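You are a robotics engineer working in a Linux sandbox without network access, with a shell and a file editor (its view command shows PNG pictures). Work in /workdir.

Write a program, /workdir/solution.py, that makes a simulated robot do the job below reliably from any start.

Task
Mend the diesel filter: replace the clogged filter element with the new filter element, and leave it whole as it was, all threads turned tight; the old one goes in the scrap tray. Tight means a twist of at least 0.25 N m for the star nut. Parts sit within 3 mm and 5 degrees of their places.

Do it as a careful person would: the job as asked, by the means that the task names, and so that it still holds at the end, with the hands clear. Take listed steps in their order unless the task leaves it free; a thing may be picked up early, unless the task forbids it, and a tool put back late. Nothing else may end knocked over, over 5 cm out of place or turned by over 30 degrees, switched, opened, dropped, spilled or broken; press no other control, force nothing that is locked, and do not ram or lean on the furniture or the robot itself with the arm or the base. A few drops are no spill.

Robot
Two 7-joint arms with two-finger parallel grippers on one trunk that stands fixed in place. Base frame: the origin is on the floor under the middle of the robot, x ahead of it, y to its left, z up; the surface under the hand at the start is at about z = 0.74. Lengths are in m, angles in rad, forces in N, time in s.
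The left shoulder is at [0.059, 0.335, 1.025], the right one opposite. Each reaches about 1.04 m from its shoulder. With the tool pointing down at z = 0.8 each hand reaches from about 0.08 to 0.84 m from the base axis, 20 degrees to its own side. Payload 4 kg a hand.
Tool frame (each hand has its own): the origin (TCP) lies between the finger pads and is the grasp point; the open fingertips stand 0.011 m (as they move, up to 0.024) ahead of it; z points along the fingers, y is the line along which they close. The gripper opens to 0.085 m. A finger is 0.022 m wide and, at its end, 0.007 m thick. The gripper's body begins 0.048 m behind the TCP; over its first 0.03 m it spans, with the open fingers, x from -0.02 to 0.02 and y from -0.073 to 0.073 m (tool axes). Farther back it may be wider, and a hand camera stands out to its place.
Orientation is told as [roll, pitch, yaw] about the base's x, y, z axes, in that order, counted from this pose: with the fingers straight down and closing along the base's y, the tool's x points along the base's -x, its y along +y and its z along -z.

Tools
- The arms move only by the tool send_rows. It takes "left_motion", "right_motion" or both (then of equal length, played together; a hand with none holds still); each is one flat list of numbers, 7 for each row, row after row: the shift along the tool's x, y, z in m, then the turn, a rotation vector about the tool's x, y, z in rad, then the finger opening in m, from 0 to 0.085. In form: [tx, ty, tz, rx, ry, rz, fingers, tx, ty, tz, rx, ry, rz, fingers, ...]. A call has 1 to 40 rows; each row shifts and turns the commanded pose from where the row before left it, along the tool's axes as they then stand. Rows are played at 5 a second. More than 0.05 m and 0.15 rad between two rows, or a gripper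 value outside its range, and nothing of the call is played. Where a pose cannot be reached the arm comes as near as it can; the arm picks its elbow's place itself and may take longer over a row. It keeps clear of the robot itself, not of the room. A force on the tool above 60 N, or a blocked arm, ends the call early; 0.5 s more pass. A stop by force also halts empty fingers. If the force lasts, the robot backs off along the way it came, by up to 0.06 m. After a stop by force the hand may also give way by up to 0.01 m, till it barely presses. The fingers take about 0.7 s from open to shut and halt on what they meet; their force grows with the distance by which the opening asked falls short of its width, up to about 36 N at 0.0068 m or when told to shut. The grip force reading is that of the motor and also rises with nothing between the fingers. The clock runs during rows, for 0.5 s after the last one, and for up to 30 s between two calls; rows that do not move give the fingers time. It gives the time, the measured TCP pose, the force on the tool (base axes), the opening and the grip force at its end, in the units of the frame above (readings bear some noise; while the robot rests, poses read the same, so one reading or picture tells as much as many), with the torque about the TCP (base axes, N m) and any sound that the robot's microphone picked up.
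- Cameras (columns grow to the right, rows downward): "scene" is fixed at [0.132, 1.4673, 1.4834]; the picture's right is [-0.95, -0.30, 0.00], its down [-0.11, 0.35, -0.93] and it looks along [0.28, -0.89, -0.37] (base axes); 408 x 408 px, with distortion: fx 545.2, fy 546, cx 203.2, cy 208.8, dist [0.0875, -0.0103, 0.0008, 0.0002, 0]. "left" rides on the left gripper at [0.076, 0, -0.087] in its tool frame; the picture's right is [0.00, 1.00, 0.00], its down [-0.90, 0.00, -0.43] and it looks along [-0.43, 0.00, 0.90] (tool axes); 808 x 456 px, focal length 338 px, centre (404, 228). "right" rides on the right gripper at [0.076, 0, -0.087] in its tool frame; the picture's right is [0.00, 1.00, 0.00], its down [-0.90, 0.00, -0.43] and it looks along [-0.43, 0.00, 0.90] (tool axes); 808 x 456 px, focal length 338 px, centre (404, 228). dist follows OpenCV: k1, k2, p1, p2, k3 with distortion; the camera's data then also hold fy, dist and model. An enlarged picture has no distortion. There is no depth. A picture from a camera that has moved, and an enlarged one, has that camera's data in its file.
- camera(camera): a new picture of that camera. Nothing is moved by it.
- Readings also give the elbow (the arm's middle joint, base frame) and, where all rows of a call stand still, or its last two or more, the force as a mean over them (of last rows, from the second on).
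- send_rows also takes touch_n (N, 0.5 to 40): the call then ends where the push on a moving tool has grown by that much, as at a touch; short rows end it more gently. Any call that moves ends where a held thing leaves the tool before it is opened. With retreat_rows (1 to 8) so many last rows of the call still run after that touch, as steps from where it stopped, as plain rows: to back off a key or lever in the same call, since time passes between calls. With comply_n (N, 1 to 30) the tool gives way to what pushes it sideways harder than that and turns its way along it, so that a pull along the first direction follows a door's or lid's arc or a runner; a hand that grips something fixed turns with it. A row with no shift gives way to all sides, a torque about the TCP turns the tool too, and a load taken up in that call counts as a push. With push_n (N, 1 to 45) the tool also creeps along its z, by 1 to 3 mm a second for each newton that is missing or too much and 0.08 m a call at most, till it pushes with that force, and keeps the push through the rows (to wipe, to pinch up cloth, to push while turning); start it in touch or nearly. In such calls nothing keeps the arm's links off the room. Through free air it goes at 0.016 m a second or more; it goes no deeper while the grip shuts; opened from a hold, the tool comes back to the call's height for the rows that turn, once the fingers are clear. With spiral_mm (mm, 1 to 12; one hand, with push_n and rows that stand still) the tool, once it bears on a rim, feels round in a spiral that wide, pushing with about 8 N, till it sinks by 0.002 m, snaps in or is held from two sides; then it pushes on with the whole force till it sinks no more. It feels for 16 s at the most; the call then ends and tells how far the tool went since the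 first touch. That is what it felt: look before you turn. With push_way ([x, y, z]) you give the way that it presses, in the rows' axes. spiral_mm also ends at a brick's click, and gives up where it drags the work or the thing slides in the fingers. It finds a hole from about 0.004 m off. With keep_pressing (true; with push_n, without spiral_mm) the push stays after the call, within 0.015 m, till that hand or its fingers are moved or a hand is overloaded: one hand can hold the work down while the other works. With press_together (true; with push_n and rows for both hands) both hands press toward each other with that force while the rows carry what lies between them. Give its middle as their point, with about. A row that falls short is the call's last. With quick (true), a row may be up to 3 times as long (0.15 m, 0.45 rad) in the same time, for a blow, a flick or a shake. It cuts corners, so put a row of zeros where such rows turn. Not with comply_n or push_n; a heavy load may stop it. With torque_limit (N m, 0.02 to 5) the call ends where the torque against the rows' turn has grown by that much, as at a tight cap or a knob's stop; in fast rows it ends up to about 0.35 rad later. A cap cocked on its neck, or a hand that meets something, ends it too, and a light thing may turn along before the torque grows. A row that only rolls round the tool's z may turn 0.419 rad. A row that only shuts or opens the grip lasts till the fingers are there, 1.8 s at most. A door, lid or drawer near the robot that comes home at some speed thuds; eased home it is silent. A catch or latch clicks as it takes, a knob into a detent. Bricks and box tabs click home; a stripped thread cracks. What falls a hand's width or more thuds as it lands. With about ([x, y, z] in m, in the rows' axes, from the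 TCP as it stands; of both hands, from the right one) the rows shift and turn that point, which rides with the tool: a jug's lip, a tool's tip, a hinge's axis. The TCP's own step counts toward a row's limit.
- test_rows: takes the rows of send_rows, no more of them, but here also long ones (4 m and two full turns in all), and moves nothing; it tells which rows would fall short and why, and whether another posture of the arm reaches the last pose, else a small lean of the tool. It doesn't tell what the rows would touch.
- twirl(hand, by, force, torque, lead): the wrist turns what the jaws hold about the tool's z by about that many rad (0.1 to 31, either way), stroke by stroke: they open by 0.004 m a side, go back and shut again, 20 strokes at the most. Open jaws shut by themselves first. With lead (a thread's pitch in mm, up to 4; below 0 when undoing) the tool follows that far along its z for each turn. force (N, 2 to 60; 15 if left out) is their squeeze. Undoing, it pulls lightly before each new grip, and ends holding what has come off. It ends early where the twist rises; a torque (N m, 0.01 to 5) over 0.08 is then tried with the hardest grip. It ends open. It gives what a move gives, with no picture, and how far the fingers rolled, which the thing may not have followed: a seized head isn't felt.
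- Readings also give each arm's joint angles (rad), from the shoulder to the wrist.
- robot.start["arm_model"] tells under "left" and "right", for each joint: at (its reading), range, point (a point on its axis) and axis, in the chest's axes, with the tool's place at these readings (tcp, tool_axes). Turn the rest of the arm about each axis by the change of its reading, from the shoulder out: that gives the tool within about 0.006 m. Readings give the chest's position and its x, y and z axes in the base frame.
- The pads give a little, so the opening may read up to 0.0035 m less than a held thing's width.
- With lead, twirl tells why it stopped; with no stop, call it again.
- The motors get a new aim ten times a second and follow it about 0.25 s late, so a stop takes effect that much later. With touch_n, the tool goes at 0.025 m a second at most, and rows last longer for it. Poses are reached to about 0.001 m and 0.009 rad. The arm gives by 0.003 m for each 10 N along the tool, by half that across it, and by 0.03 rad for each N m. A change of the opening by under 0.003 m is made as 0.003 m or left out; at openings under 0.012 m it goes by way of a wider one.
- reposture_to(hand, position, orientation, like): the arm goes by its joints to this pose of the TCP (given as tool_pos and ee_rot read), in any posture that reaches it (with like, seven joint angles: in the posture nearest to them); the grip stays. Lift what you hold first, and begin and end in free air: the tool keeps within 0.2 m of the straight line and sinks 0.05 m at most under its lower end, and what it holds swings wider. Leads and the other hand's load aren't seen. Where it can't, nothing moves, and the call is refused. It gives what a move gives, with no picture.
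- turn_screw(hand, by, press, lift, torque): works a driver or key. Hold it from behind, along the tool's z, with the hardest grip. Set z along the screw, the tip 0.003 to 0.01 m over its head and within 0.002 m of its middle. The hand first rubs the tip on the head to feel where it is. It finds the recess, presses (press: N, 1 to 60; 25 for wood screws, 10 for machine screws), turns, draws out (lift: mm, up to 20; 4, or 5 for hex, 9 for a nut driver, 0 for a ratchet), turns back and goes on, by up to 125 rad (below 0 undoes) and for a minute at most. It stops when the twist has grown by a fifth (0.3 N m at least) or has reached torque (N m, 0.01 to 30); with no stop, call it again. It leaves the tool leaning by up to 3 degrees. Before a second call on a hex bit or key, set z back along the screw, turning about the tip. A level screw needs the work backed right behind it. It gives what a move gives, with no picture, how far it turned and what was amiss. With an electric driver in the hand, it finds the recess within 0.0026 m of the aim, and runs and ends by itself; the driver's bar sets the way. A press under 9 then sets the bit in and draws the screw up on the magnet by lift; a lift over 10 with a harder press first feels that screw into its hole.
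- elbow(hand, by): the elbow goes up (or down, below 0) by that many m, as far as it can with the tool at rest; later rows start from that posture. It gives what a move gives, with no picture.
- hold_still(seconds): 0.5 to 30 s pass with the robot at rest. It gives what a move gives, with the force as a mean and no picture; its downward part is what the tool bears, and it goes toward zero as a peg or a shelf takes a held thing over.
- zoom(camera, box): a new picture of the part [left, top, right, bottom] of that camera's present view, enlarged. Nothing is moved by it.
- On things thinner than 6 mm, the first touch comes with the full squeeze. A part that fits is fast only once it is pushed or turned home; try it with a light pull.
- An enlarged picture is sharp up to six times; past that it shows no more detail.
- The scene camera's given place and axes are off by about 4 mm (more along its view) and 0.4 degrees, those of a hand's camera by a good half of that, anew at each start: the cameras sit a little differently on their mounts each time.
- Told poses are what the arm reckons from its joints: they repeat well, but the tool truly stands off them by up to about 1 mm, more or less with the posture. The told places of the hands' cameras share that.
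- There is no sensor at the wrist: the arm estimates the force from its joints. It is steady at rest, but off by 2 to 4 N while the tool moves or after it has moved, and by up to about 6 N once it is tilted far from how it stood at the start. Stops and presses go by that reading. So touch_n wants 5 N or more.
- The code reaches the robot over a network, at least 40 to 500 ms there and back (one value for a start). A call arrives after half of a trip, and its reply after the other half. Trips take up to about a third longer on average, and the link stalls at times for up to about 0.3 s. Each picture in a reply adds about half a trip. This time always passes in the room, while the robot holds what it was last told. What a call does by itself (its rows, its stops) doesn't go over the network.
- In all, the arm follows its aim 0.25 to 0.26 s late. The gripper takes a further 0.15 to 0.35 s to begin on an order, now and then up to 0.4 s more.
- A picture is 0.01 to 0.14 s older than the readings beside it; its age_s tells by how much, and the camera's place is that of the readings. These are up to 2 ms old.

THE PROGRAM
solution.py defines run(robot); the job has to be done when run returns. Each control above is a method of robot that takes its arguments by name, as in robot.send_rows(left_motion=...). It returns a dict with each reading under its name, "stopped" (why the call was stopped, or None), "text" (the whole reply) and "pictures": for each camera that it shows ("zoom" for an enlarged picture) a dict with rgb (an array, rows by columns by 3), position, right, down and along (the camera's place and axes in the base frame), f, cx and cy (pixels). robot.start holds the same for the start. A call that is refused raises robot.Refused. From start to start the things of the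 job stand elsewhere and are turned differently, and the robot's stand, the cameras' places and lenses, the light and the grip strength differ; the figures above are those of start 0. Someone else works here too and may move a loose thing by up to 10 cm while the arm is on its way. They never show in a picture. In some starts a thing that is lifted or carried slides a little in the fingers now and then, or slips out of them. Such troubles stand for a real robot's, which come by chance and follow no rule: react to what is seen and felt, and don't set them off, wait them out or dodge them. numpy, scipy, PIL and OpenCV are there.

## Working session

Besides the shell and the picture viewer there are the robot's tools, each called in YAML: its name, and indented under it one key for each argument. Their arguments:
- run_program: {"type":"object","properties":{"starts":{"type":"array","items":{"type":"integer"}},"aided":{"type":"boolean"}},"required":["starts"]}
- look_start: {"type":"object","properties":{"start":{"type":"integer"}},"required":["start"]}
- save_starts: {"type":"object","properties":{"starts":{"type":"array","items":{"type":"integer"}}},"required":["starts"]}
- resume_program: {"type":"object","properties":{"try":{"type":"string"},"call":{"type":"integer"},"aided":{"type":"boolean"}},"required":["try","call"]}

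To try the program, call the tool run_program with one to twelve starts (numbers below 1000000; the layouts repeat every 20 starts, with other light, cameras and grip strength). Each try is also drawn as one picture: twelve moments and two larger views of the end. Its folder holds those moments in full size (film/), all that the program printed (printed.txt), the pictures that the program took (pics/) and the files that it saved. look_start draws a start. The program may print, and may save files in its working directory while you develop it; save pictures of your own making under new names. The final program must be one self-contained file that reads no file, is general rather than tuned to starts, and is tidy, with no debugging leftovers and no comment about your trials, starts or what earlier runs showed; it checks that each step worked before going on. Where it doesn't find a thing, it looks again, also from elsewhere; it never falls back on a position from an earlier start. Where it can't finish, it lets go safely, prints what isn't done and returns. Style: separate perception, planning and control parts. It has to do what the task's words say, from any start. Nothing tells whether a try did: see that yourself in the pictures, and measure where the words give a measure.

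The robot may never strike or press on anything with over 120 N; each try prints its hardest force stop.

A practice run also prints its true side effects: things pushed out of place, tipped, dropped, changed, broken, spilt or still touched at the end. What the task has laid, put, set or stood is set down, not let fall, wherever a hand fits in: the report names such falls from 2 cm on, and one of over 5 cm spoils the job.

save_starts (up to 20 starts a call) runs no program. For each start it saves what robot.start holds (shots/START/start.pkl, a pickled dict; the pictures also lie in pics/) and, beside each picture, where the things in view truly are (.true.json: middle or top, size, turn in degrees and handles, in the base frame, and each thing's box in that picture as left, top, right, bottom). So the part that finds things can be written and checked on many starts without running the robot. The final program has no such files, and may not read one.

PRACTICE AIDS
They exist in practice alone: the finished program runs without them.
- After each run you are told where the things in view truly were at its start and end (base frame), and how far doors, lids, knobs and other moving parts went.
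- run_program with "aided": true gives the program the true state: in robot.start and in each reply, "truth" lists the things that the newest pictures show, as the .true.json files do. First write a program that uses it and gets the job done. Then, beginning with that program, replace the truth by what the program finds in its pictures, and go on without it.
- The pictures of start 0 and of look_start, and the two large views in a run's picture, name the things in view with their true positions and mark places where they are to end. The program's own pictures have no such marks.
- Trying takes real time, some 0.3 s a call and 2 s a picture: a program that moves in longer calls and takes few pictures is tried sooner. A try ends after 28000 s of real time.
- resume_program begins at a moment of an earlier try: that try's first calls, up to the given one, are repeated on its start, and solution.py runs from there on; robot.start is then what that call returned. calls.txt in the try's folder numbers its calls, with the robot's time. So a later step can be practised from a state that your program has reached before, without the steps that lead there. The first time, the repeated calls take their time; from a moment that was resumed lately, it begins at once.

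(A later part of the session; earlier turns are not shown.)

```bash
cd /workdir; ls; cat dev/build.sh; wc -l src/*; ls runs | tail -30
```

```text
__pycache__
data
dev
pics
runs
shots
solution.py
src
start0
tab.py
#!/bin/bash
# build.sh [dev] [out]: concatenates src/*.py (and the tracing tail) into solution.py
cd /workdir; out=${2:-solution.py}
cat src/[a-f]_*.py > $out
[ "$1" = dev ] && cat dev/trace.py >> $out
python3 -m py_compile $out && wc -l $out
  101 src/a_geometry.py
  219 src/b_models.py
  381 src/c_perception.py
  297 src/d_planning.py
  156 src/e_control.py
  593 src/f_job.py
 1747 total
010_start14
010_start3
011_start1
011_start10
011_start11
011_start15
011_start16
011_start17
011_start18
011_start2
011_start3
011_start4
011_start6
011_start8
012_start0
012_start18
012_start3
012_start4
013_start0
014_start18
015_start18
016_start18
017_start18
018_start1
018_start2
018_start6
018_start7
019_start1
020_start18
021_start18
```

```bash
cd /workdir; cat src/a_geometry* src/b_models*
```

```text
"""Mend the diesel filter: fit the new element and put the clogged one in the scrap tray.

The left arm does the work, guided by its hand camera; the right arm stands aside.
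Sections: geometry, part models, perception, planning, control, the job.
Lengths are in metres and angles in radians, unless a name says otherwise.
"""
from dataclasses import dataclass, replace
from functools import cache
from itertools import chain, islice, product

import cv2
import numpy as np
from scipy.optimize import least_squares
from scipy.spatial.transform import Rotation

# ======================================================================================
# Geometry
# ======================================================================================

MM = 0.001
TURN = 2 * np.pi
UP = np.array([0.0, 0.0, 1.0])
TOOL_DOWN = np.diag([-1.0, 1.0, -1.0])


def rotation(vector):
    return Rotation.from_rotvec(vector).as_matrix()


def rotation_vector(matrix):
    return Rotation.from_matrix(matrix).as_rotvec()


def unit(vectors):
    return vectors / np.maximum(np.linalg.norm(vectors, axis=-1, keepdims=True), 1e-12)


def at_height(point, z):
    return np.array([point[0], point[1], z])


def flat_distance(a, b):
    return float(np.hypot(a[0] - b[0], a[1] - b[1]))


def nearest_angle(angle, near, period=TURN):
    """The angle that equals `angle` up to whole periods and lies closest to `near`."""
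    return angle + period * np.round((near - angle) / period)


class Pose:
    """A place `p` and axes `R`."""

    def __init__(self, p, R=np.eye(3)):
        self.p = np.array(p, float)
        self.R = np.array(R, float)

    @staticmethod
    def upright(p, yaw=0.0):
        return Pose(p, rotation(yaw * UP))

    @staticmethod
    def of_tool(p, yaw, tilt=0.0):
        """Fingers down, then leaned by `tilt` towards the heading `yaw`."""
        return Pose(p, rotation(yaw * UP) @ rotation([0, -tilt, 0]) @ TOOL_DOWN)

    @property
    def yaw(self):
        return float(np.arctan2(-self.R[0, 1], self.R[1, 1]))

    @property
    def lean(self):
        return float(np.arccos(np.clip(self.R[2, 2], -1, 1)))

    @property
    def is_fallen(self):
        return self.lean > 0.6

    def to_world(self, points):
        return np.asarray(points) @ self.R.T + self.p

    def to_local(self, points):
        return (np.asarray(points) - self.p) @ self.R

    def inverse(self):
        return Pose(-self.p @ self.R, self.R.T)

    def __matmul__(self, other):
        return Pose(self.to_world(other.p), self.R @ other.R)

    def shifted(self, shift):
        return Pose(self.p + shift, self.R)

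    def at_height(self, z):
        return Pose(at_height(self.p, z), self.R)

    def nudged(self, change):
        """Shifted by change[:3] and turned in place by the rotation vector change[3:]."""
        return Pose(self.p + change[:3], rotation(change[3:]) @ self.R)


# ======================================================================================
# Part models. Figures are in millimetres, from the middle of the part's foot.
# ======================================================================================

def edge_loop(x, y, z, seen="top"):
    """Rows of (point, tangent, facing) along a closed, counter-clockwise outline.

    A sample shows when its facing points to the eye: from the "top", from the "bottom", where
    the wall of the outline is in sight ("near") or where it is not ("far").
    """
    points = np.column_stack([x, y, np.full(len(x), z)]) * MM
    tangents = unit(np.roll(points, -1, 0) - np.roll(points, 1, 0))
    outward = np.cross(tangents, UP)
    facing = {"top": 0 * outward + UP, "bottom": 0 * outward - UP, "near": outward, "far": -outward}[seen]
    return np.hstack([points, tangents, facing])


def ring(radius, z, seen="top"):
    angles = np.linspace(0, TURN, int(np.clip(2.5 * radius, 24, 80)), endpoint=False)
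    return edge_loop(radius * np.cos(angles), radius * np.sin(angles), z, seen)


def star_radius(angles):
    return sum(c * np.cos(5 * k * angles) for k, c in enumerate((18.63, 2.68, -0.56, 0.13)))


def star(z):
    angles = np.linspace(0, TURN, 100, endpoint=False)
    return edge_loop(star_radius(angles) * np.cos(angles), star_radius(angles) * np.sin(angles), z)


def coil(lift):
    turns = np.linspace(0, 5, 120)
    z = np.interp(turns, (0, 1, 4, 5), (0, 2.2, 21.3, 23.5)) + lift
    return edge_loop(10.2 * np.cos(TURN * turns), 10.2 * np.sin(TURN * turns), z, "near")[1:-1]


def rectangle(half_x, half_y, z, seen="top"):
    run = np.linspace(-0.88, 0.88, 24)
    one = np.ones_like(run)
    loop = edge_loop(half_x * np.r_[one, -run, -one, run], half_y * np.r_[run, one, -run, -one], z, seen)
    return loop.reshape(4, -1, 9)[:, 1:-1].reshape(-1, 9)


def wall(*profile, scale=np.ones_like):
    """A grid of points and normals on the wall with this rising (radius, z) profile.
    It is round, unless `scale` varies the radius with the angle."""
    def spokes(offset):
        angles = np.linspace(0, TURN, 73) + offset
        return (scale(angles) * [np.cos(angles), np.sin(angles), 0 * angles]).T[:, None]

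    profile = np.array(profile, float) * MM
    rows = [(*(start + share * run), *unit(run)) for start, run in zip(profile, np.diff(profile, axis=0))
            for share in np.linspace(0, 1, 2 + int(np.linalg.norm(run) / (3 * MM)))]
    radius, z, outward, upward = np.transpose(rows)[..., None]
    normals = np.cross(spokes(0.01) - spokes(-0.01), outward * spokes(0) + upward * UP)
    return radius * spokes(0) + z * UP, unit(normals)


def patch(*circles):
    """Points on these (radius, z) circles of a part's surface, at which its colour is read."""
    return np.vstack([ring(radius, z)[::3, :3] for radius, z in circles])


class Shape:
    """What a camera sees of a part: edges, round walls, and the solid that hides things."""

    def __init__(self, loops, walls=(), solid=((0, 0), (0, 1))):
        self.loops = np.vstack(loops)
        self.walls = list(walls)
        radius, z = np.array(solid, float).T * MM
        self.levels = np.arange(z[0], z[-1] + 0.1 * MM, MM)
        self.radii = np.interp(self.levels, z, radius)

    def under(self, other, height, with_edges):
        """This shape with another standing in it on the same axis, `height` up."""
        lift = height * UP
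        loops = [self.loops, other.loops + np.r_[lift, np.zeros(6)]] if with_edges else [self.loops]
        levels = np.arange(self.levels[0], max(self.levels[-1], other.levels[-1] + height) + 0.1 * MM, MM)
        radii = np.maximum(np.interp(levels, self.levels, self.radii, 0, 0),
                           np.interp(levels - height, other.levels, other.radii, 0, 0))
        return Shape(loops, self.walls + [(grid + lift, normals) for grid, normals in other.walls],
                     np.column_stack([radii, levels]) / MM)

    def edges(self, eye):
        """Points and tangents of the edges that face `eye`, all in the part's frame."""
        loops = self.loops[np.sum(self.loops[:, 6:] * (eye - self.loops[:, :3]), 1) > 0]
        points, tangents = [loops[:, :3]], [loops[:, 3:6]]
        for grid, normals in self.walls:
            facing = np.sum(normals * (eye - grid), -1)
            for a, b in ((np.s_[:-1], np.s_[1:]), (np.s_[:, :-1], np.s_[:, 1:])):
                turns = facing[a] * facing[b] < 0
                share = (facing[a][turns] / (facing[a] - facing[b])[turns])[:, None]
                point = grid[a][turns] * (1 - share) + grid[b][turns] * share
                normal = normals[a][turns] * (1 - share) + normals[b][turns] * share
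                points.append(point)
                tangents.append(unit(np.cross(normal, eye - point)))
        return np.vstack(points), np.vstack(tangents)

    def hides(self, points, eye, margin):
        """Which points the solid, grown by `margin`, hides from `eye` (in the part's frame)."""
        rays = eye - points
        share = (self.levels - points[:, 2:]) / np.where(abs(rays[:, 2:]) < MM, MM, rays[:, 2:])
        off_axis = np.hypot(points[:, :1] + share * rays[:, :1], points[:, 1:2] + share * rays[:, 1:2])
        between = (share * np.linalg.norm(rays, axis=1, keepdims=True) > MM) & (share < 1)
        return np.any(between & (off_axis < self.radii + margin), 1)


@dataclass(eq=False, repr=False)
class Part:
    """A thing of the job: its shape, where and what its colour is, and how it is gripped."""
    name: str
    shape: Shape
    patch: np.ndarray
    colour: str
    height: float
    radius: float
    period: float = 0.0         # yaw after which it looks the same; 0 for round parts
    seat: float = 0.0           # its foot above the filter's foot when it is in place
    grip_height: float = 0.0    # the TCP above its foot
    grip_width: float = 0.0
    mouth: float = 0.0          # the stud's tip above its foot when the tip meets its hole
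    least_support: float = 0.48     # share of its visible edges that a picture has to confirm
    least_visible: float = 0.4      # share of its edges that has to be in sight
    fallen: "Part" = None           # how it looks and is gripped when it doesn't stand upright
    rests: tuple = ()               # the (lean, spin) in which it can then lie, in degrees

    def seen_as(self, pose):
        return self.fallen if pose.is_fallen and self.fallen else self

    def middle(self, pose):
        return pose.to_world(self.seen_as(pose).height / 2 * UP)

    def post(self, pose):
        """The x, y, radius and top of an upright cylinder round it."""
        middle, half = self.middle(pose), self.seen_as(pose).height / 2
        cos, sin = abs(np.cos(pose.lean)), np.sin(pose.lean)
        return (*middle[:2], np.hypot(self.radius, half * sin), middle[2] + half * cos + self.radius * sin)

    def resting(self, axes, spot):
        """Its pose with these axes, its middle above the spot and its lowest point level with it."""
        lowest = min((grid @ axes[2]).min() for grid, _ in self.fallen.shape.walls)
        return Pose(spot - at_height(self.middle(Pose(0 * UP, axes)), lowest), axes)

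    def can_fall(self, rests, **changes):
        """This part, able to lie in these rests, in which it differs by these changes."""
        return replace(self, rests=rests, fallen=replace(self, period=TURN, **changes))


DOME_WALL = [(33.7, 12)] + [(16 + 17.7 * np.cos(a), 56.7 + 19.7 * np.sin(a)) for a in np.linspace(0, np.pi / 2, 8)]
DOME_PROFILE = [(31.6, 0), (31.6, 6), (40.5, 6.1), (40.5, 10.4), (34.3, 10.5), *DOME_WALL[1:], (15, 76.5), (15, 85)]
CARTRIDGE = Shape([ring(28, 80), ring(4.3, 80), ring(27.6, 0, "near")], [wall((27.5, 6), (27.5, 74))],
                  [(27.3, 0), (27.3, 79)])
LYING_CARTRIDGE = dict(shape=Shape([ring(4.3, 80), ring(4.3, 0, "bottom")], [wall((9, 0), (27.7, 0), (27.7, 80), (9, 80))],
                                   [(27.3, 1), (27.3, 79)]),
                       patch=patch((27, 20), (27, 60)), grip_height=52 * MM)

BOARD = Part("board", Shape([rectangle(160, 400, 12)]), rectangle(120, 340, 12)[:, :3], "wood",
             12 * MM, 430 * MM, period=TURN / 2)
TRAY = Part("scrap tray", Shape([rectangle(64, 74, 2, "near"), rectangle(65, 75, 29, "far")]),
            rectangle(56, 66, 24)[::3, :3], "red", 30 * MM, 95 * MM, period=TURN / 2, least_visible=0.3)
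BOWL = Part("filter bowl",
            Shape([rectangle(59.8, 85, 0, "near"), rectangle(60, 85, 10.7, "far"), ring(35.5, 75), ring(38.3, 75),
                   ring(41, 75, "far"), ring(3, 165)],
                  solid=[(38, 12), (38, 64), (41, 66), (41, 74), (4, 74.1), (4, 164)]),
            rectangle(54, 79, 11)[::2, :3], "blue", 165 * MM, 100 * MM, period=TURN / 2, least_visible=0.2)
OLD_ELEMENT = Part("clogged element", CARTRIDGE, patch((12, 80), (22, 80)), "dark", 80 * MM, 28 * MM,
                   seat=26 * MM, grip_height=77 * MM, grip_width=56 * MM
                   ).can_fall([(90, 0)], **LYING_CARTRIDGE, colour="soot")
NEW_ELEMENT = Part("new element", CARTRIDGE, patch((12, 80), (22, 80)), "brass", 80 * MM, 28 * MM,
                   seat=26 * MM, grip_height=85 * MM, grip_width=56 * MM
                   ).can_fall([(90, 0)], **LYING_CARTRIDGE, colour="yellow")
PLATE = Part("pressure plate",
             Shape([ring(24, 13), ring(20.9, 13), ring(23.5, 2, "near")],
                   solid=[(23, 0), (23, 12), (12, 12.1), (12, 30)]),
             patch((22.5, 13)), "brass", 30 * MM, 24 * MM,
             seat=106 * MM, grip_height=23 * MM, grip_width=47 * MM, least_support=0.58
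             ).can_fall([(180, 0), (90, 0)], height=13 * MM, grip_height=6.5 * MM, patch=patch((10, 0), (19, 0), (23, 6)),
                        shape=Shape([ring(4.3, 0, "bottom")], [wall((9, 0), (23.7, 0), (23.7, 13), (9, 13))],
                                    [(23, 1), (23, 12)]))
SPRING = Part("spring", Shape([ring(11.4, 25), ring(9, 25), coil(2.5)[::2]]), patch((10.3, 4), (10.3, 13), (10.3, 22)), "steel",
              26 * MM, 12 * MM, seat=110 * MM, grip_height=34 * MM, grip_width=22.4 * MM
              ).can_fall([(90, 0), (90, 120), (90, 240)], grip_height=16 * MM,
                         shape=Shape([coil(0), coil(2.5)], [wall((11.4, 0), (11.4, 26))]))
DOME = Part("dome",
            Shape([ring(41, 8.3, "near"), ring(41, 10.2, "far"), ring(15.3, 85), ring(4.3, 85)], [wall(*DOME_WALL)],
                  [(33, 0), (33, 8), (41, 8.3), (41, 10.2), *DOME_WALL, (15.3, 84.5)]),
            patch((25, 73)), "green", 85 * MM, 41 * MM,
            seat=69 * MM, grip_height=98 * MM, grip_width=31.5 * MM, mouth=72 * MM, least_visible=0.3
            ).can_fall([(97, 0), (180, 0)], grip_height=48 * MM, grip_width=67 * MM, patch=patch((33, 20), (33, 55)),
                       shape=Shape([ring(4.3, 85)], [wall((30, 0), *DOME_PROFILE, (9, 85))], DOME_PROFILE))
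NUT = Part("star nut", Shape([star(25)], solid=[(8, 0), (8, 12), (21, 12.1), (21, 24)]),
           patch((4, 25), (8, 25)), "dark", 25 * MM, 22 * MM,
           period=TURN / 5, seat=154 * MM, grip_height=30 * MM, grip_width=39.6 * MM, least_visible=0.6
           ).can_fall([(180, 0), (160, 0), (46, 0), (53, 36), (90, 36)], grip_height=18.5 * MM, patch=patch((14, 12), (14, 25)),
                      shape=Shape([ring(4, 0, "bottom"), ring(10.1, 0, "bottom")],
                                  [wall((10.1, 0), (10.1, 12)), wall((0.9, 12), (1, 12), (1, 25), (0.9, 25), scale=star_radius)],
                                  [(10, 1), (10, 12), (17, 12.1), (17, 24)]))

BOWL_POSTS = [(np.array([x, y, 0]) * MM, radius * MM, top * MM) for side in (1, -1)     # base plate and unions
              for x, y, radius, top in ((30, side * 55, 38, 12), (-30, side * 55, 38, 12), (0, side * 60, 22, 50))]
SPRING_COIL = ring(10.3, 29)[:, :3]     # the spring's top coil, from the foot of the plate that carries it
NUT_PITCH = 1.25 * MM
NUT_TRAVEL = 7.5 * MM                   # from its seat to the thread's start
NUT_OFF_CENTRE = 1.3 * MM               # held by one lobe against two, its axis lies this far off the TCP
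BENCH_HEIGHT = 0.74
BOARD_TOP = BENCH_HEIGHT + BOARD.height
TRAY_FLOOR = 4 * MM
BASE_PLATE = 11 * MM


def assembly(mounted):
    """The bowl with these parts in place, as one part. The nut's turn is left open."""
    shape = BOWL.shape
    for part in mounted:
        shape = shape.under(part.shape, part.seat, with_edges=part is not NUT)
    return replace(BOWL, shape=shape, height=max([BOWL.height] + [part.seat + part.height for part in mounted]))
```

```bash
cd /workdir; cat src/c_perception*
```

```text
# ======================================================================================
# Perception
# ======================================================================================

REACHES = (2 * MM, MM, 0.6 * MM)      # how far from the model a fit seeks edges, round by round
WIDE_REACHES = (4 * MM, 2.5 * MM, 1.5 * MM, MM, 0.6 * MM)


@dataclass
class Body:
    """A shape at a pose; `slack` is how far a fit may shift and turn it (0 holds it fixed)."""
    shape: Shape
    pose: Pose
    slack: tuple = (0,) * 6


class View:
    """A picture and its camera. For a hand camera, `tool` and `opening` place the fingers,
    and `mount` is the camera's shift and turn from its told place, in the tool's axes."""

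    def __init__(self, picture, tool=None, opening=0.0, mount=np.zeros(6)):
        self.rgb = cv2.GaussianBlur(picture["rgb"].astype(np.float32), (0, 0), 0.8)
        self.told = Pose(picture["position"], np.column_stack([picture[k] for k in ("right", "down", "along")]))
        self.focal = picture["f"]
        self.centre = np.array([picture["cx"], picture["cy"]])
        self.tool = tool
        self.set_mount(mount)
        self.clear = np.zeros(self.rgb.shape[:2], np.uint8)
        self.clear[3:-3, 3:-3] = 1
        if tool is not None:
            for corners in finger_blocks(opening):
                outline = cv2.convexHull(self.project(tool.to_world(corners)).astype(np.int32))
                cv2.fillConvexPoly(self.clear, outline, 0)

    def camera_with(self, mount):
        if self.tool is None:
            return self.told
        return self.told.nudged((np.reshape(mount, (2, 3)) @ self.tool.R.T).ravel())

    def set_mount(self, mount):
        self.mount = np.array(mount)
        self.camera = self.camera_with(mount)

    def project(self, points, camera=None):
        local = (camera or self.camera).to_local(points)
        return local[..., :2] / np.maximum(local[..., 2:], 0.01) * self.focal + self.centre

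    def pixel_size(self, point):
        return float(np.linalg.norm(point - self.camera.p)) / self.focal

    def shows(self, pixels):
        return sample(self.clear, pixels, cv2.INTER_NEAREST) > 0

    def normals(self, points, tangents):
        along = unit(self.project(points + 0.1 * MM * tangents) - self.project(points))
        return np.stack([-along[..., 1], along[..., 0]], -1)

    def nearest_edges(self, pixels, normals, reach):
        """Offset along each normal to the likeliest edge within `reach` pixels, and its contrast."""
        steps = np.arange(-np.ceil(reach) - 1.5, np.ceil(reach) + 1.6, 0.5)
        colours = sample(self.rgb, pixels[:, None] + steps[:, None] * normals[:, None])
        contrast = np.linalg.norm(colours[:, 2:] - colours[:, :-2], axis=2) / (colours[:, 1:-1].mean(2) + 40)
        before, middle, after = contrast[:, :-2], contrast[:, 1:-1], contrast[:, 2:]
        steps = steps[2:-2]
        merit = (middle >= before) * (middle > after) * middle / (middle + 0.1) * np.exp(-(steps / reach) ** 2)
        best = np.arange(len(pixels)), merit.argmax(1)
        bend = np.minimum(before[best] - 2 * middle[best] + after[best], -1e-6)
        offsets = steps[best[1]] + np.clip(0.25 * (before[best] - after[best]) / bend, -0.5, 0.5)
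        return offsets, middle[best] * (merit[best] > 0)

    def edge_directions(self, blur):
        """Per pixel, the doubled angle of the edge normal as a vector, long for clear edges."""
        smooth = cv2.GaussianBlur(self.rgb, (0, 0), max(0.4, 0.4 * blur))
        dx, dy = (cv2.Sobel(smooth, -1, *order) / (8 * (smooth.mean(2, keepdims=True) + 40))
                  for order in ((1, 0), (0, 1)))
        doubled = np.dstack([(dx * dx - dy * dy).sum(2), (2 * dx * dy).sum(2)])
        doubled /= np.linalg.norm(doubled, axis=2, keepdims=True) + 0.06 ** 2
        return cv2.GaussianBlur(doubled * self.clear[..., None], (0, 0), 0.7 * blur)


def sample(image, pixels, how=cv2.INTER_LINEAR):
    """The image's values at any array of (column, row) places; 0 outside."""
    places = np.asarray(pixels, np.float32).reshape(-1, 2)
    padded = np.pad(places, ((0, 512 - len(places) % 512), (0, 0))).reshape(-1, 512, 2)
    values = cv2.remap(image, padded, None, how).reshape(-1, *image.shape[2:])
    return values[:len(places)].reshape(np.shape(pixels)[:-1] + image.shape[2:])


def finger_reach(opening):
    """How far the fingertips stand ahead of the TCP."""
    return (8 + 13 * np.sqrt(max(0.0, 1 - (opening / 0.086) ** 2))) * MM


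def finger_blocks(opening):
    """Corners, in the tool's frame, of the blocks that enclose the fingers and their links."""
    pad, tip = opening / 2 / MM, finger_reach(opening) / MM
    sections = np.array([(tip + 1, 12, pad - 1, pad + 9), (tip - 12, 13, pad - 1, pad + 16),
                         (tip - 36, 14, pad - 1, pad + 20), (tip - 38, 21, pad - 6, pad + 25),
                         (-55, 22, 0, 75)])
    for side in (1, -1):
        for pair in zip(sections, sections[1:]):
            yield MM * np.array([(x, side * y, z) for z, half, *span in pair for x in (-half, half) for y in span])


def in_sight(points, view, screens):
    """Which points the picture shows, with these bodies in the way."""
    seen = view.shows(view.project(points))
    for screen in screens:
        seen &= ~screen.shape.hides(screen.pose.to_local(points), screen.pose.to_local(view.camera.p), 1.5 * MM)
    return seen


def facing_edges(body, view):
    """The body's edge points and tangents that it doesn't itself hide, in the base frame."""
    eye = body.pose.to_local(view.camera.p)
    points, tangents = body.shape.edges(eye)
    free = ~body.shape.hides(points, eye, -0.5 * MM)
    return body.pose.to_world(points[free]), tangents[free] @ body.pose.R.T


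def facing_patch(part, pose, view):
    """The points for reading the part's colour that it doesn't itself hide, in the base frame."""
    return pose.to_world(part.patch[~part.shape.hides(part.patch, pose.to_local(view.camera.p), -3 * MM)])


def match_edges(body, view, screens, reach):
    """Pairs the body's visible edge points with edges of the picture up to `reach` away."""
    points, tangents = facing_edges(body, view)
    seen = in_sight(points, view, screens)
    points, normals = points[seen], view.normals(points[seen], tangents[seen])
    pixels = view.project(points)
    offsets, contrast = view.nearest_edges(pixels, normals, max(2.0, reach / view.pixel_size(body.pose.p)))
    return body.pose.to_local(points), normals, np.sum(pixels * normals, 1) + offsets, offsets, contrast


def fit(bodies, views, screens=(), reaches=REACHES, mount_slack=(0,) * 6):
    """Moves the bodies, and the camera's mount if it has slack, onto the pictures' edges."""
    starts = [body.pose for body in bodies]
    mount = views[0].mount
    slack = np.array([body.slack for body in bodies] + [mount_slack], float)

    def changes(scaled):
        change = np.zeros_like(slack)
        change[slack > 0] = scaled * slack[slack > 0]
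        return change

    def misfit(scaled):
        change = changes(scaled)
        errors = []
        for index, view, (points, normals, found, _, contrast) in matches:
            pixels = view.project(starts[index].nudged(change[index]).to_world(points),
                                  view.camera_with(mount + change[-1]))
            error = np.sum(pixels * normals, 1) - found
            errors.append(np.sign(error) * np.sqrt(np.log1p((error / softness) ** 2)) * contrast / (contrast + 0.1))
        return np.concatenate(errors + [scaled])

    scaled = np.zeros(np.count_nonzero(slack))
    for reach in reaches:
        softness = max(0.7, 0.4 * reach / views[0].pixel_size(starts[0].p))
        matches = [(index, view, match_edges(body, view, [*screens, *bodies[:index], *bodies[index + 1:]], reach))
                   for index, body in enumerate(bodies) for view in views]
        scaled = least_squares(misfit, scaled, x_scale="jac", ftol=1e-4, max_nfev=15).x
        change = changes(scaled)
        for body, start, step in zip(bodies, starts, change):
            body.pose = start.nudged(step)
        for view in views:
            view.set_mount(mount + change[-1])


def support(body, view, screens=()):
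    """Of the body's edge samples: how many the picture confirms, how many it shows, and how many face it."""
    _, _, _, offsets, contrast = match_edges(body, view, screens, MM)
    close = abs(offsets) < max(1.0, 0.35 * MM / view.pixel_size(body.pose.p))
    confirmed = np.sum(close * np.clip(contrast / 0.06 - 0.5, 0, 1))
    return confirmed, max(len(offsets), 20), len(facing_edges(body, view)[0])


class Palette:
    """Tells the colours of the job apart by their tint against that of the wooden board."""

    RANGES = {"wood": (-0.08, 0.25, -0.25, 0.3), "brass": (-0.35, -0.06, -0.6, -0.03),
              "dark": (-0.3, -0.08, 0.14, 0.45), "green": (-2, -0.35, -0.4, 0.3),
              "blue": (-2, -0.3, 0.45, 2), "red": (0.4, 3, -0.2, 0.6), "yellow": (-0.1, 0.3, -1.9, -0.3),
              "soot": (-0.3, 0.2, -0.1, 0.45), "steel": (-0.3, -0.04, 0.07, 0.45)}

    def __init__(self):
        self.wood = np.array([0.2, -0.37])

    @staticmethod
    def tint(colours):
        return np.log((colours[..., ::2] + 4) / (colours[..., 1:2] + 4))

    def adapt(self, view, board):
        pixels = view.project(board.to_world(BOARD.patch))
        self.wood = np.median(self.tint(sample(view.rgb, pixels[view.shows(pixels)])), 0)

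    def mask(self, colour, view):
        """Where the picture has this colour. Brass also counts where it glares; steel only as wire."""
        red, blue = np.moveaxis(self.tint(view.rgb) - self.wood, -1, 0)
        low_red, high_red, low_blue, high_blue = self.RANGES[colour]
        within = (low_red < red) & (red < high_red) & (low_blue < blue) & (blue < high_blue)
        glare = view.rgb[..., :2].min(-1) > min(235, 1.7 * np.median(view.rgb[..., 1]))
        if colour == "steel":
            return self._near_wires(view, within) * view.clear
        return np.float32(within | glare if colour == "brass" else within & ~glare) * view.clear

    @staticmethod
    def _near_wires(view, within):
        """The surroundings of the thin, bright lines that lie within this mask, lettering on blue apart."""
        width = int(4 * MM / view.pixel_size(at_height(view.camera.p, BOARD_TOP))) | 1
        disc = cv2.getStructuringElement(cv2.MORPH_ELLIPSE, (width + 2, width + 2))
        ground = cv2.morphologyEx(view.rgb, cv2.MORPH_OPEN, disc)
        wires = within & (view.rgb[..., 2] > 1.2 * ground[..., 2] + 8) & (ground[..., 2] < 1.15 * ground[..., 0])
        return cv2.dilate(np.float32(wires), disc)


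class Finder:
    """Finds parts in one picture, in which the bodies `screens` may hide them."""

    def __init__(self, view, palette, screens=()):
        self.view, self.screens = view, list(screens)
        self.mask = cache(lambda colour: palette.mask(colour, view))
        self.directions = cache(view.edge_directions)

    def locate(self, part, guess, radius, spread=0.0, lean=0.0, floor=None):
        """The part's pose within `radius` and `spread` (of yaw) of the guess, or None.
        The search follows the heights that `floor` tells, if that is given."""
        model, found = part.seen_as(guess), []
        lean = max(lean, 0.2 * guess.is_fallen)
        slack = (10 * MM, 10 * MM, 3 * MM, lean, lean, 0.2 if model.period else 0)
        count = 4 if radius > 20 * MM else 1
        for pose in self._candidates(model, guess, radius, min(spread, model.period / 2), count, floor):
            body = Body(model.shape, pose, slack)
            fit([body], [self.view], self.screens, WIDE_REACHES if lean > 0.1 else REACHES)
            found.append(body.pose)
        return self.best(part, found)

    def locate_loose(self, part, near, radius, floor):
        """The poses, standing or lying, that the picture allows for the part round this place."""
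        spot = at_height(near, floor(near))
        found = [self.locate(part, Pose(spot), radius, TURN, floor=floor)
                 or self.locate(part, Pose(spot), radius, TURN, 0.2, floor)]
        for lean, spin in part.rests:
            axes = Rotation.from_euler("zy", (spin, lean), degrees=True).as_matrix()
            found.append(self.locate(part, part.resting(axes, spot), radius, TURN, floor=floor))
        return [pose for pose in found if pose is not None]

    def best(self, part, poses):
        """Of these poses (or None), the one that the picture confirms best; None if it confirms none."""
        merits = [(self.merit(part, pose), pose) for pose in poses if pose is not None]
        merit, pose = max(merits, key=lambda entry: entry[0], default=(0, None))
        return pose if merit > 0 else None

    def merit(self, part, pose):
        """How well the picture confirms the part at this pose; 0 where it doesn't."""
        part = part.seen_as(pose)
        confirmed, shown, facing = support(Body(part.shape, pose), self.view, self.screens)
        points = facing_patch(part, pose, self.view)
        points = points[in_sight(points, self.view, self.screens)]
        coloured = np.sum(sample(self.mask(part.colour), self.view.project(points))) / max(len(points), 3)
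        sure = confirmed > part.least_support * shown and shown > part.least_visible * facing and coloured > 0.45
        return (confirmed - 0.4 * shown) * sure

    def _candidates(self, part, guess, radius, spread, count, floor=None):
        """The best poses of a grid search by colour and edge direction, narrowed step by step."""
        pixel = self.view.pixel_size(guess.p)
        step = max(min(radius / 20, part.radius / 8), min(1.5 * pixel, radius / 4))
        run = np.arange(-round(radius / step), round(radius / step) + 1) * step
        x, y = np.meshgrid(run, run)
        shifts = np.dstack([x, y, 0 * x])[np.hypot(x, y) <= radius + step / 2]
        middle = Pose(guess.to_world(part.height / 2 * UP))
        if floor:
            shifts[:, 2] = floor(middle.p + shifts) - floor(middle.p)
        colour = self._colour_shares(part, guess, shifts)
        shifts = shifts[colour > 0.25 * colour.max()]
        if not len(shifts):
            return
        turns = min(12 if guess.is_fallen else 7, int(np.ceil(spread * part.radius / max(step, 2 * MM))))
        poses = [Pose.upright(middle.p, yaw) @ middle.inverse() @ guess
                 for yaw in np.linspace(-spread, spread, 2 * turns + 1)]
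        directions = self.directions(max(round(step / pixel), 1))
        scores = np.array([self._scores(part, pose, shifts, directions) for pose in poses])
        for _ in range(count):
            turn, cell = np.unravel_index(scores.argmax(), scores.shape)
            if scores[turn, cell] <= 0:
                return
            pose = poses[turn].shifted(shifts[cell])
            scores[max(turn - 2, 0):turn + 3, np.linalg.norm(shifts - shifts[cell], axis=1) < max(3 * step, 10 * MM)] = 0
            if step > 1.6 * pixel:
                yield from self._candidates(part, pose, 3 * step, 1.2 * spread / max(turns, 1), 1)
            else:
                yield pose

    def _colour_shares(self, part, pose, shifts):
        points = facing_patch(part, pose, self.view)[::1 + len(part.patch) // 24] + shifts[:, None]
        return sample(self.mask(part.colour), self.view.project(points)).sum(1) / max(points.shape[1], 1)

    def _scores(self, part, pose, shifts, directions):
        view = self.view
        colour = self._colour_shares(part, pose, shifts)
        likely = colour > min(0.4, 0.6 * colour.max())
        points, tangents = facing_edges(Body(part.shape, pose), view)
        stride = 1 + len(points) // 100
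        points = points[::stride] + shifts[likely, None]
        x, y = np.moveaxis(view.normals(points, tangents[::stride]), -1, 0)
        found = sample(directions, view.project(points))
        scores = np.zeros(len(shifts))
        scores[likely] = np.mean(found[..., 0] * (x * x - y * y) + found[..., 1] * 2 * x * y, 1) + 0.15 * colour[likely]
        return scores

    def locate_held(self, part, guess, closing_axis):
        """The pose of a part in the fingers, which may have swung about their closing axis."""
        middle = part.grip_height * UP
        for swing in (0, 0.1, -0.1, 0.2, -0.2, 0.35, -0.35):
            axes = rotation(swing * closing_axis) @ guess.R
            pose = self.locate(part, Pose(guess.to_world(middle) - axes @ middle, axes), 8 * MM, 0.3, lean=0.1)
            if pose is None:
                continue
            if np.linalg.norm(pose.R[:, 2] - guess.R[:, 2]) * part.height < 0.8 * MM:
                unswung = rotation(np.cross(pose.R[:, 2], guess.R[:, 2])) @ pose.R
                return self.locate(part, Pose(pose.p, unswung), 2 * MM) or pose
            return pose
        return None

    def share(self, colour, points):
        """For each row of points: how many of them show, and how many show this colour (as shares)."""
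        seen = in_sight(points.reshape(-1, 3), self.view, self.screens).reshape(points.shape[:-1])
        return seen.mean(-1), np.mean(seen * sample(self.mask(colour), self.view.project(points)), -1)


class Eye:
    """The hand camera of an arm."""

    def __init__(self, robot, arm):
        self.robot, self.arm = robot, arm
        self.palette = Palette()
        self.mount = np.zeros(6)
        self.first = View(robot.start["pictures"][arm.side], arm.pose, arm.width)
        self.in_tool = arm.pose.inverse() @ self.first.told

    def look(self, screens=(), close_on=None):
        """A Finder for a new picture: the whole one, or one enlarged on the body `close_on`."""
        box = self._box_round(close_on) if close_on else None
        if box:
            picture = self.robot.zoom(camera=self.arm.side, box=box)["pictures"]["zoom"]
        else:
            picture = self.robot.camera(camera=self.arm.side)["pictures"][self.arm.side]
        return Finder(View(picture, self.arm.pose, self.arm.width, self.mount), self.palette, screens)

    def _box_round(self, body):
        size = np.array(self.first.rgb.shape[1::-1])
        pixels = self.first.project(body.pose.to_world(body.shape.loops[:, :3]), self.arm.pose @ self.in_tool)
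        low, high = np.clip(pixels.min(0) - 25, 0, size), np.clip(pixels.max(0) + 25, 0, size)
        share = max(np.max((high - low) / size), 0.45)
        if share > 0.9:
            return None
        corner = np.clip((low + high - share * size) / 2, 0, (1 - share) * size)
        return [int(value) for value in (*corner, *(corner + share * size))]

    def calibrate(self, sightings, mounted, foot_height):
        """Sets the camera's mount from (finder, filter pose) pairs taken with the wrist turned
        differently, and gives the filter's pose. Only the true mount lets them all agree."""
        views = [finder.view for finder, _ in sightings]
        middle = at_height(np.mean([pose.p for _, pose in sightings], 0), foot_height)
        shift = np.mean([(middle - pose.p) @ finder.view.tool.R for finder, pose in sightings], 0)
        for view in views:
            view.set_mount(np.r_[shift, 0, 0, 0])
        mount_slack = (3 * MM,) * 3 + (0.004,) * 3
        standing = (5 * MM, 5 * MM, 0.2 * MM, 0, 0, 0.1)
        bodies = [Body(assembly(mounted).shape, Pose(middle, sightings[0][1].R), standing)]
        fit(bodies, views, reaches=np.array([4, 2.5, 1.5, 1]) * MM, mount_slack=mount_slack)
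        nut = Finder(views[-1], self.palette).locate(NUT, bodies[0].pose.shifted(NUT.seat * UP), 6 * MM, TURN)
        if nut is not None:
            bodies = [Body(assembly(mounted[:-1]).shape, bodies[0].pose, standing),
                      Body(NUT.shape, Pose(at_height(nut.p, foot_height + NUT.seat), nut.R), standing)]
            fit(bodies, views, mount_slack=mount_slack)
        self.mount = views[0].mount
        self.first.set_mount(self.mount)
        return bodies[0].pose
```

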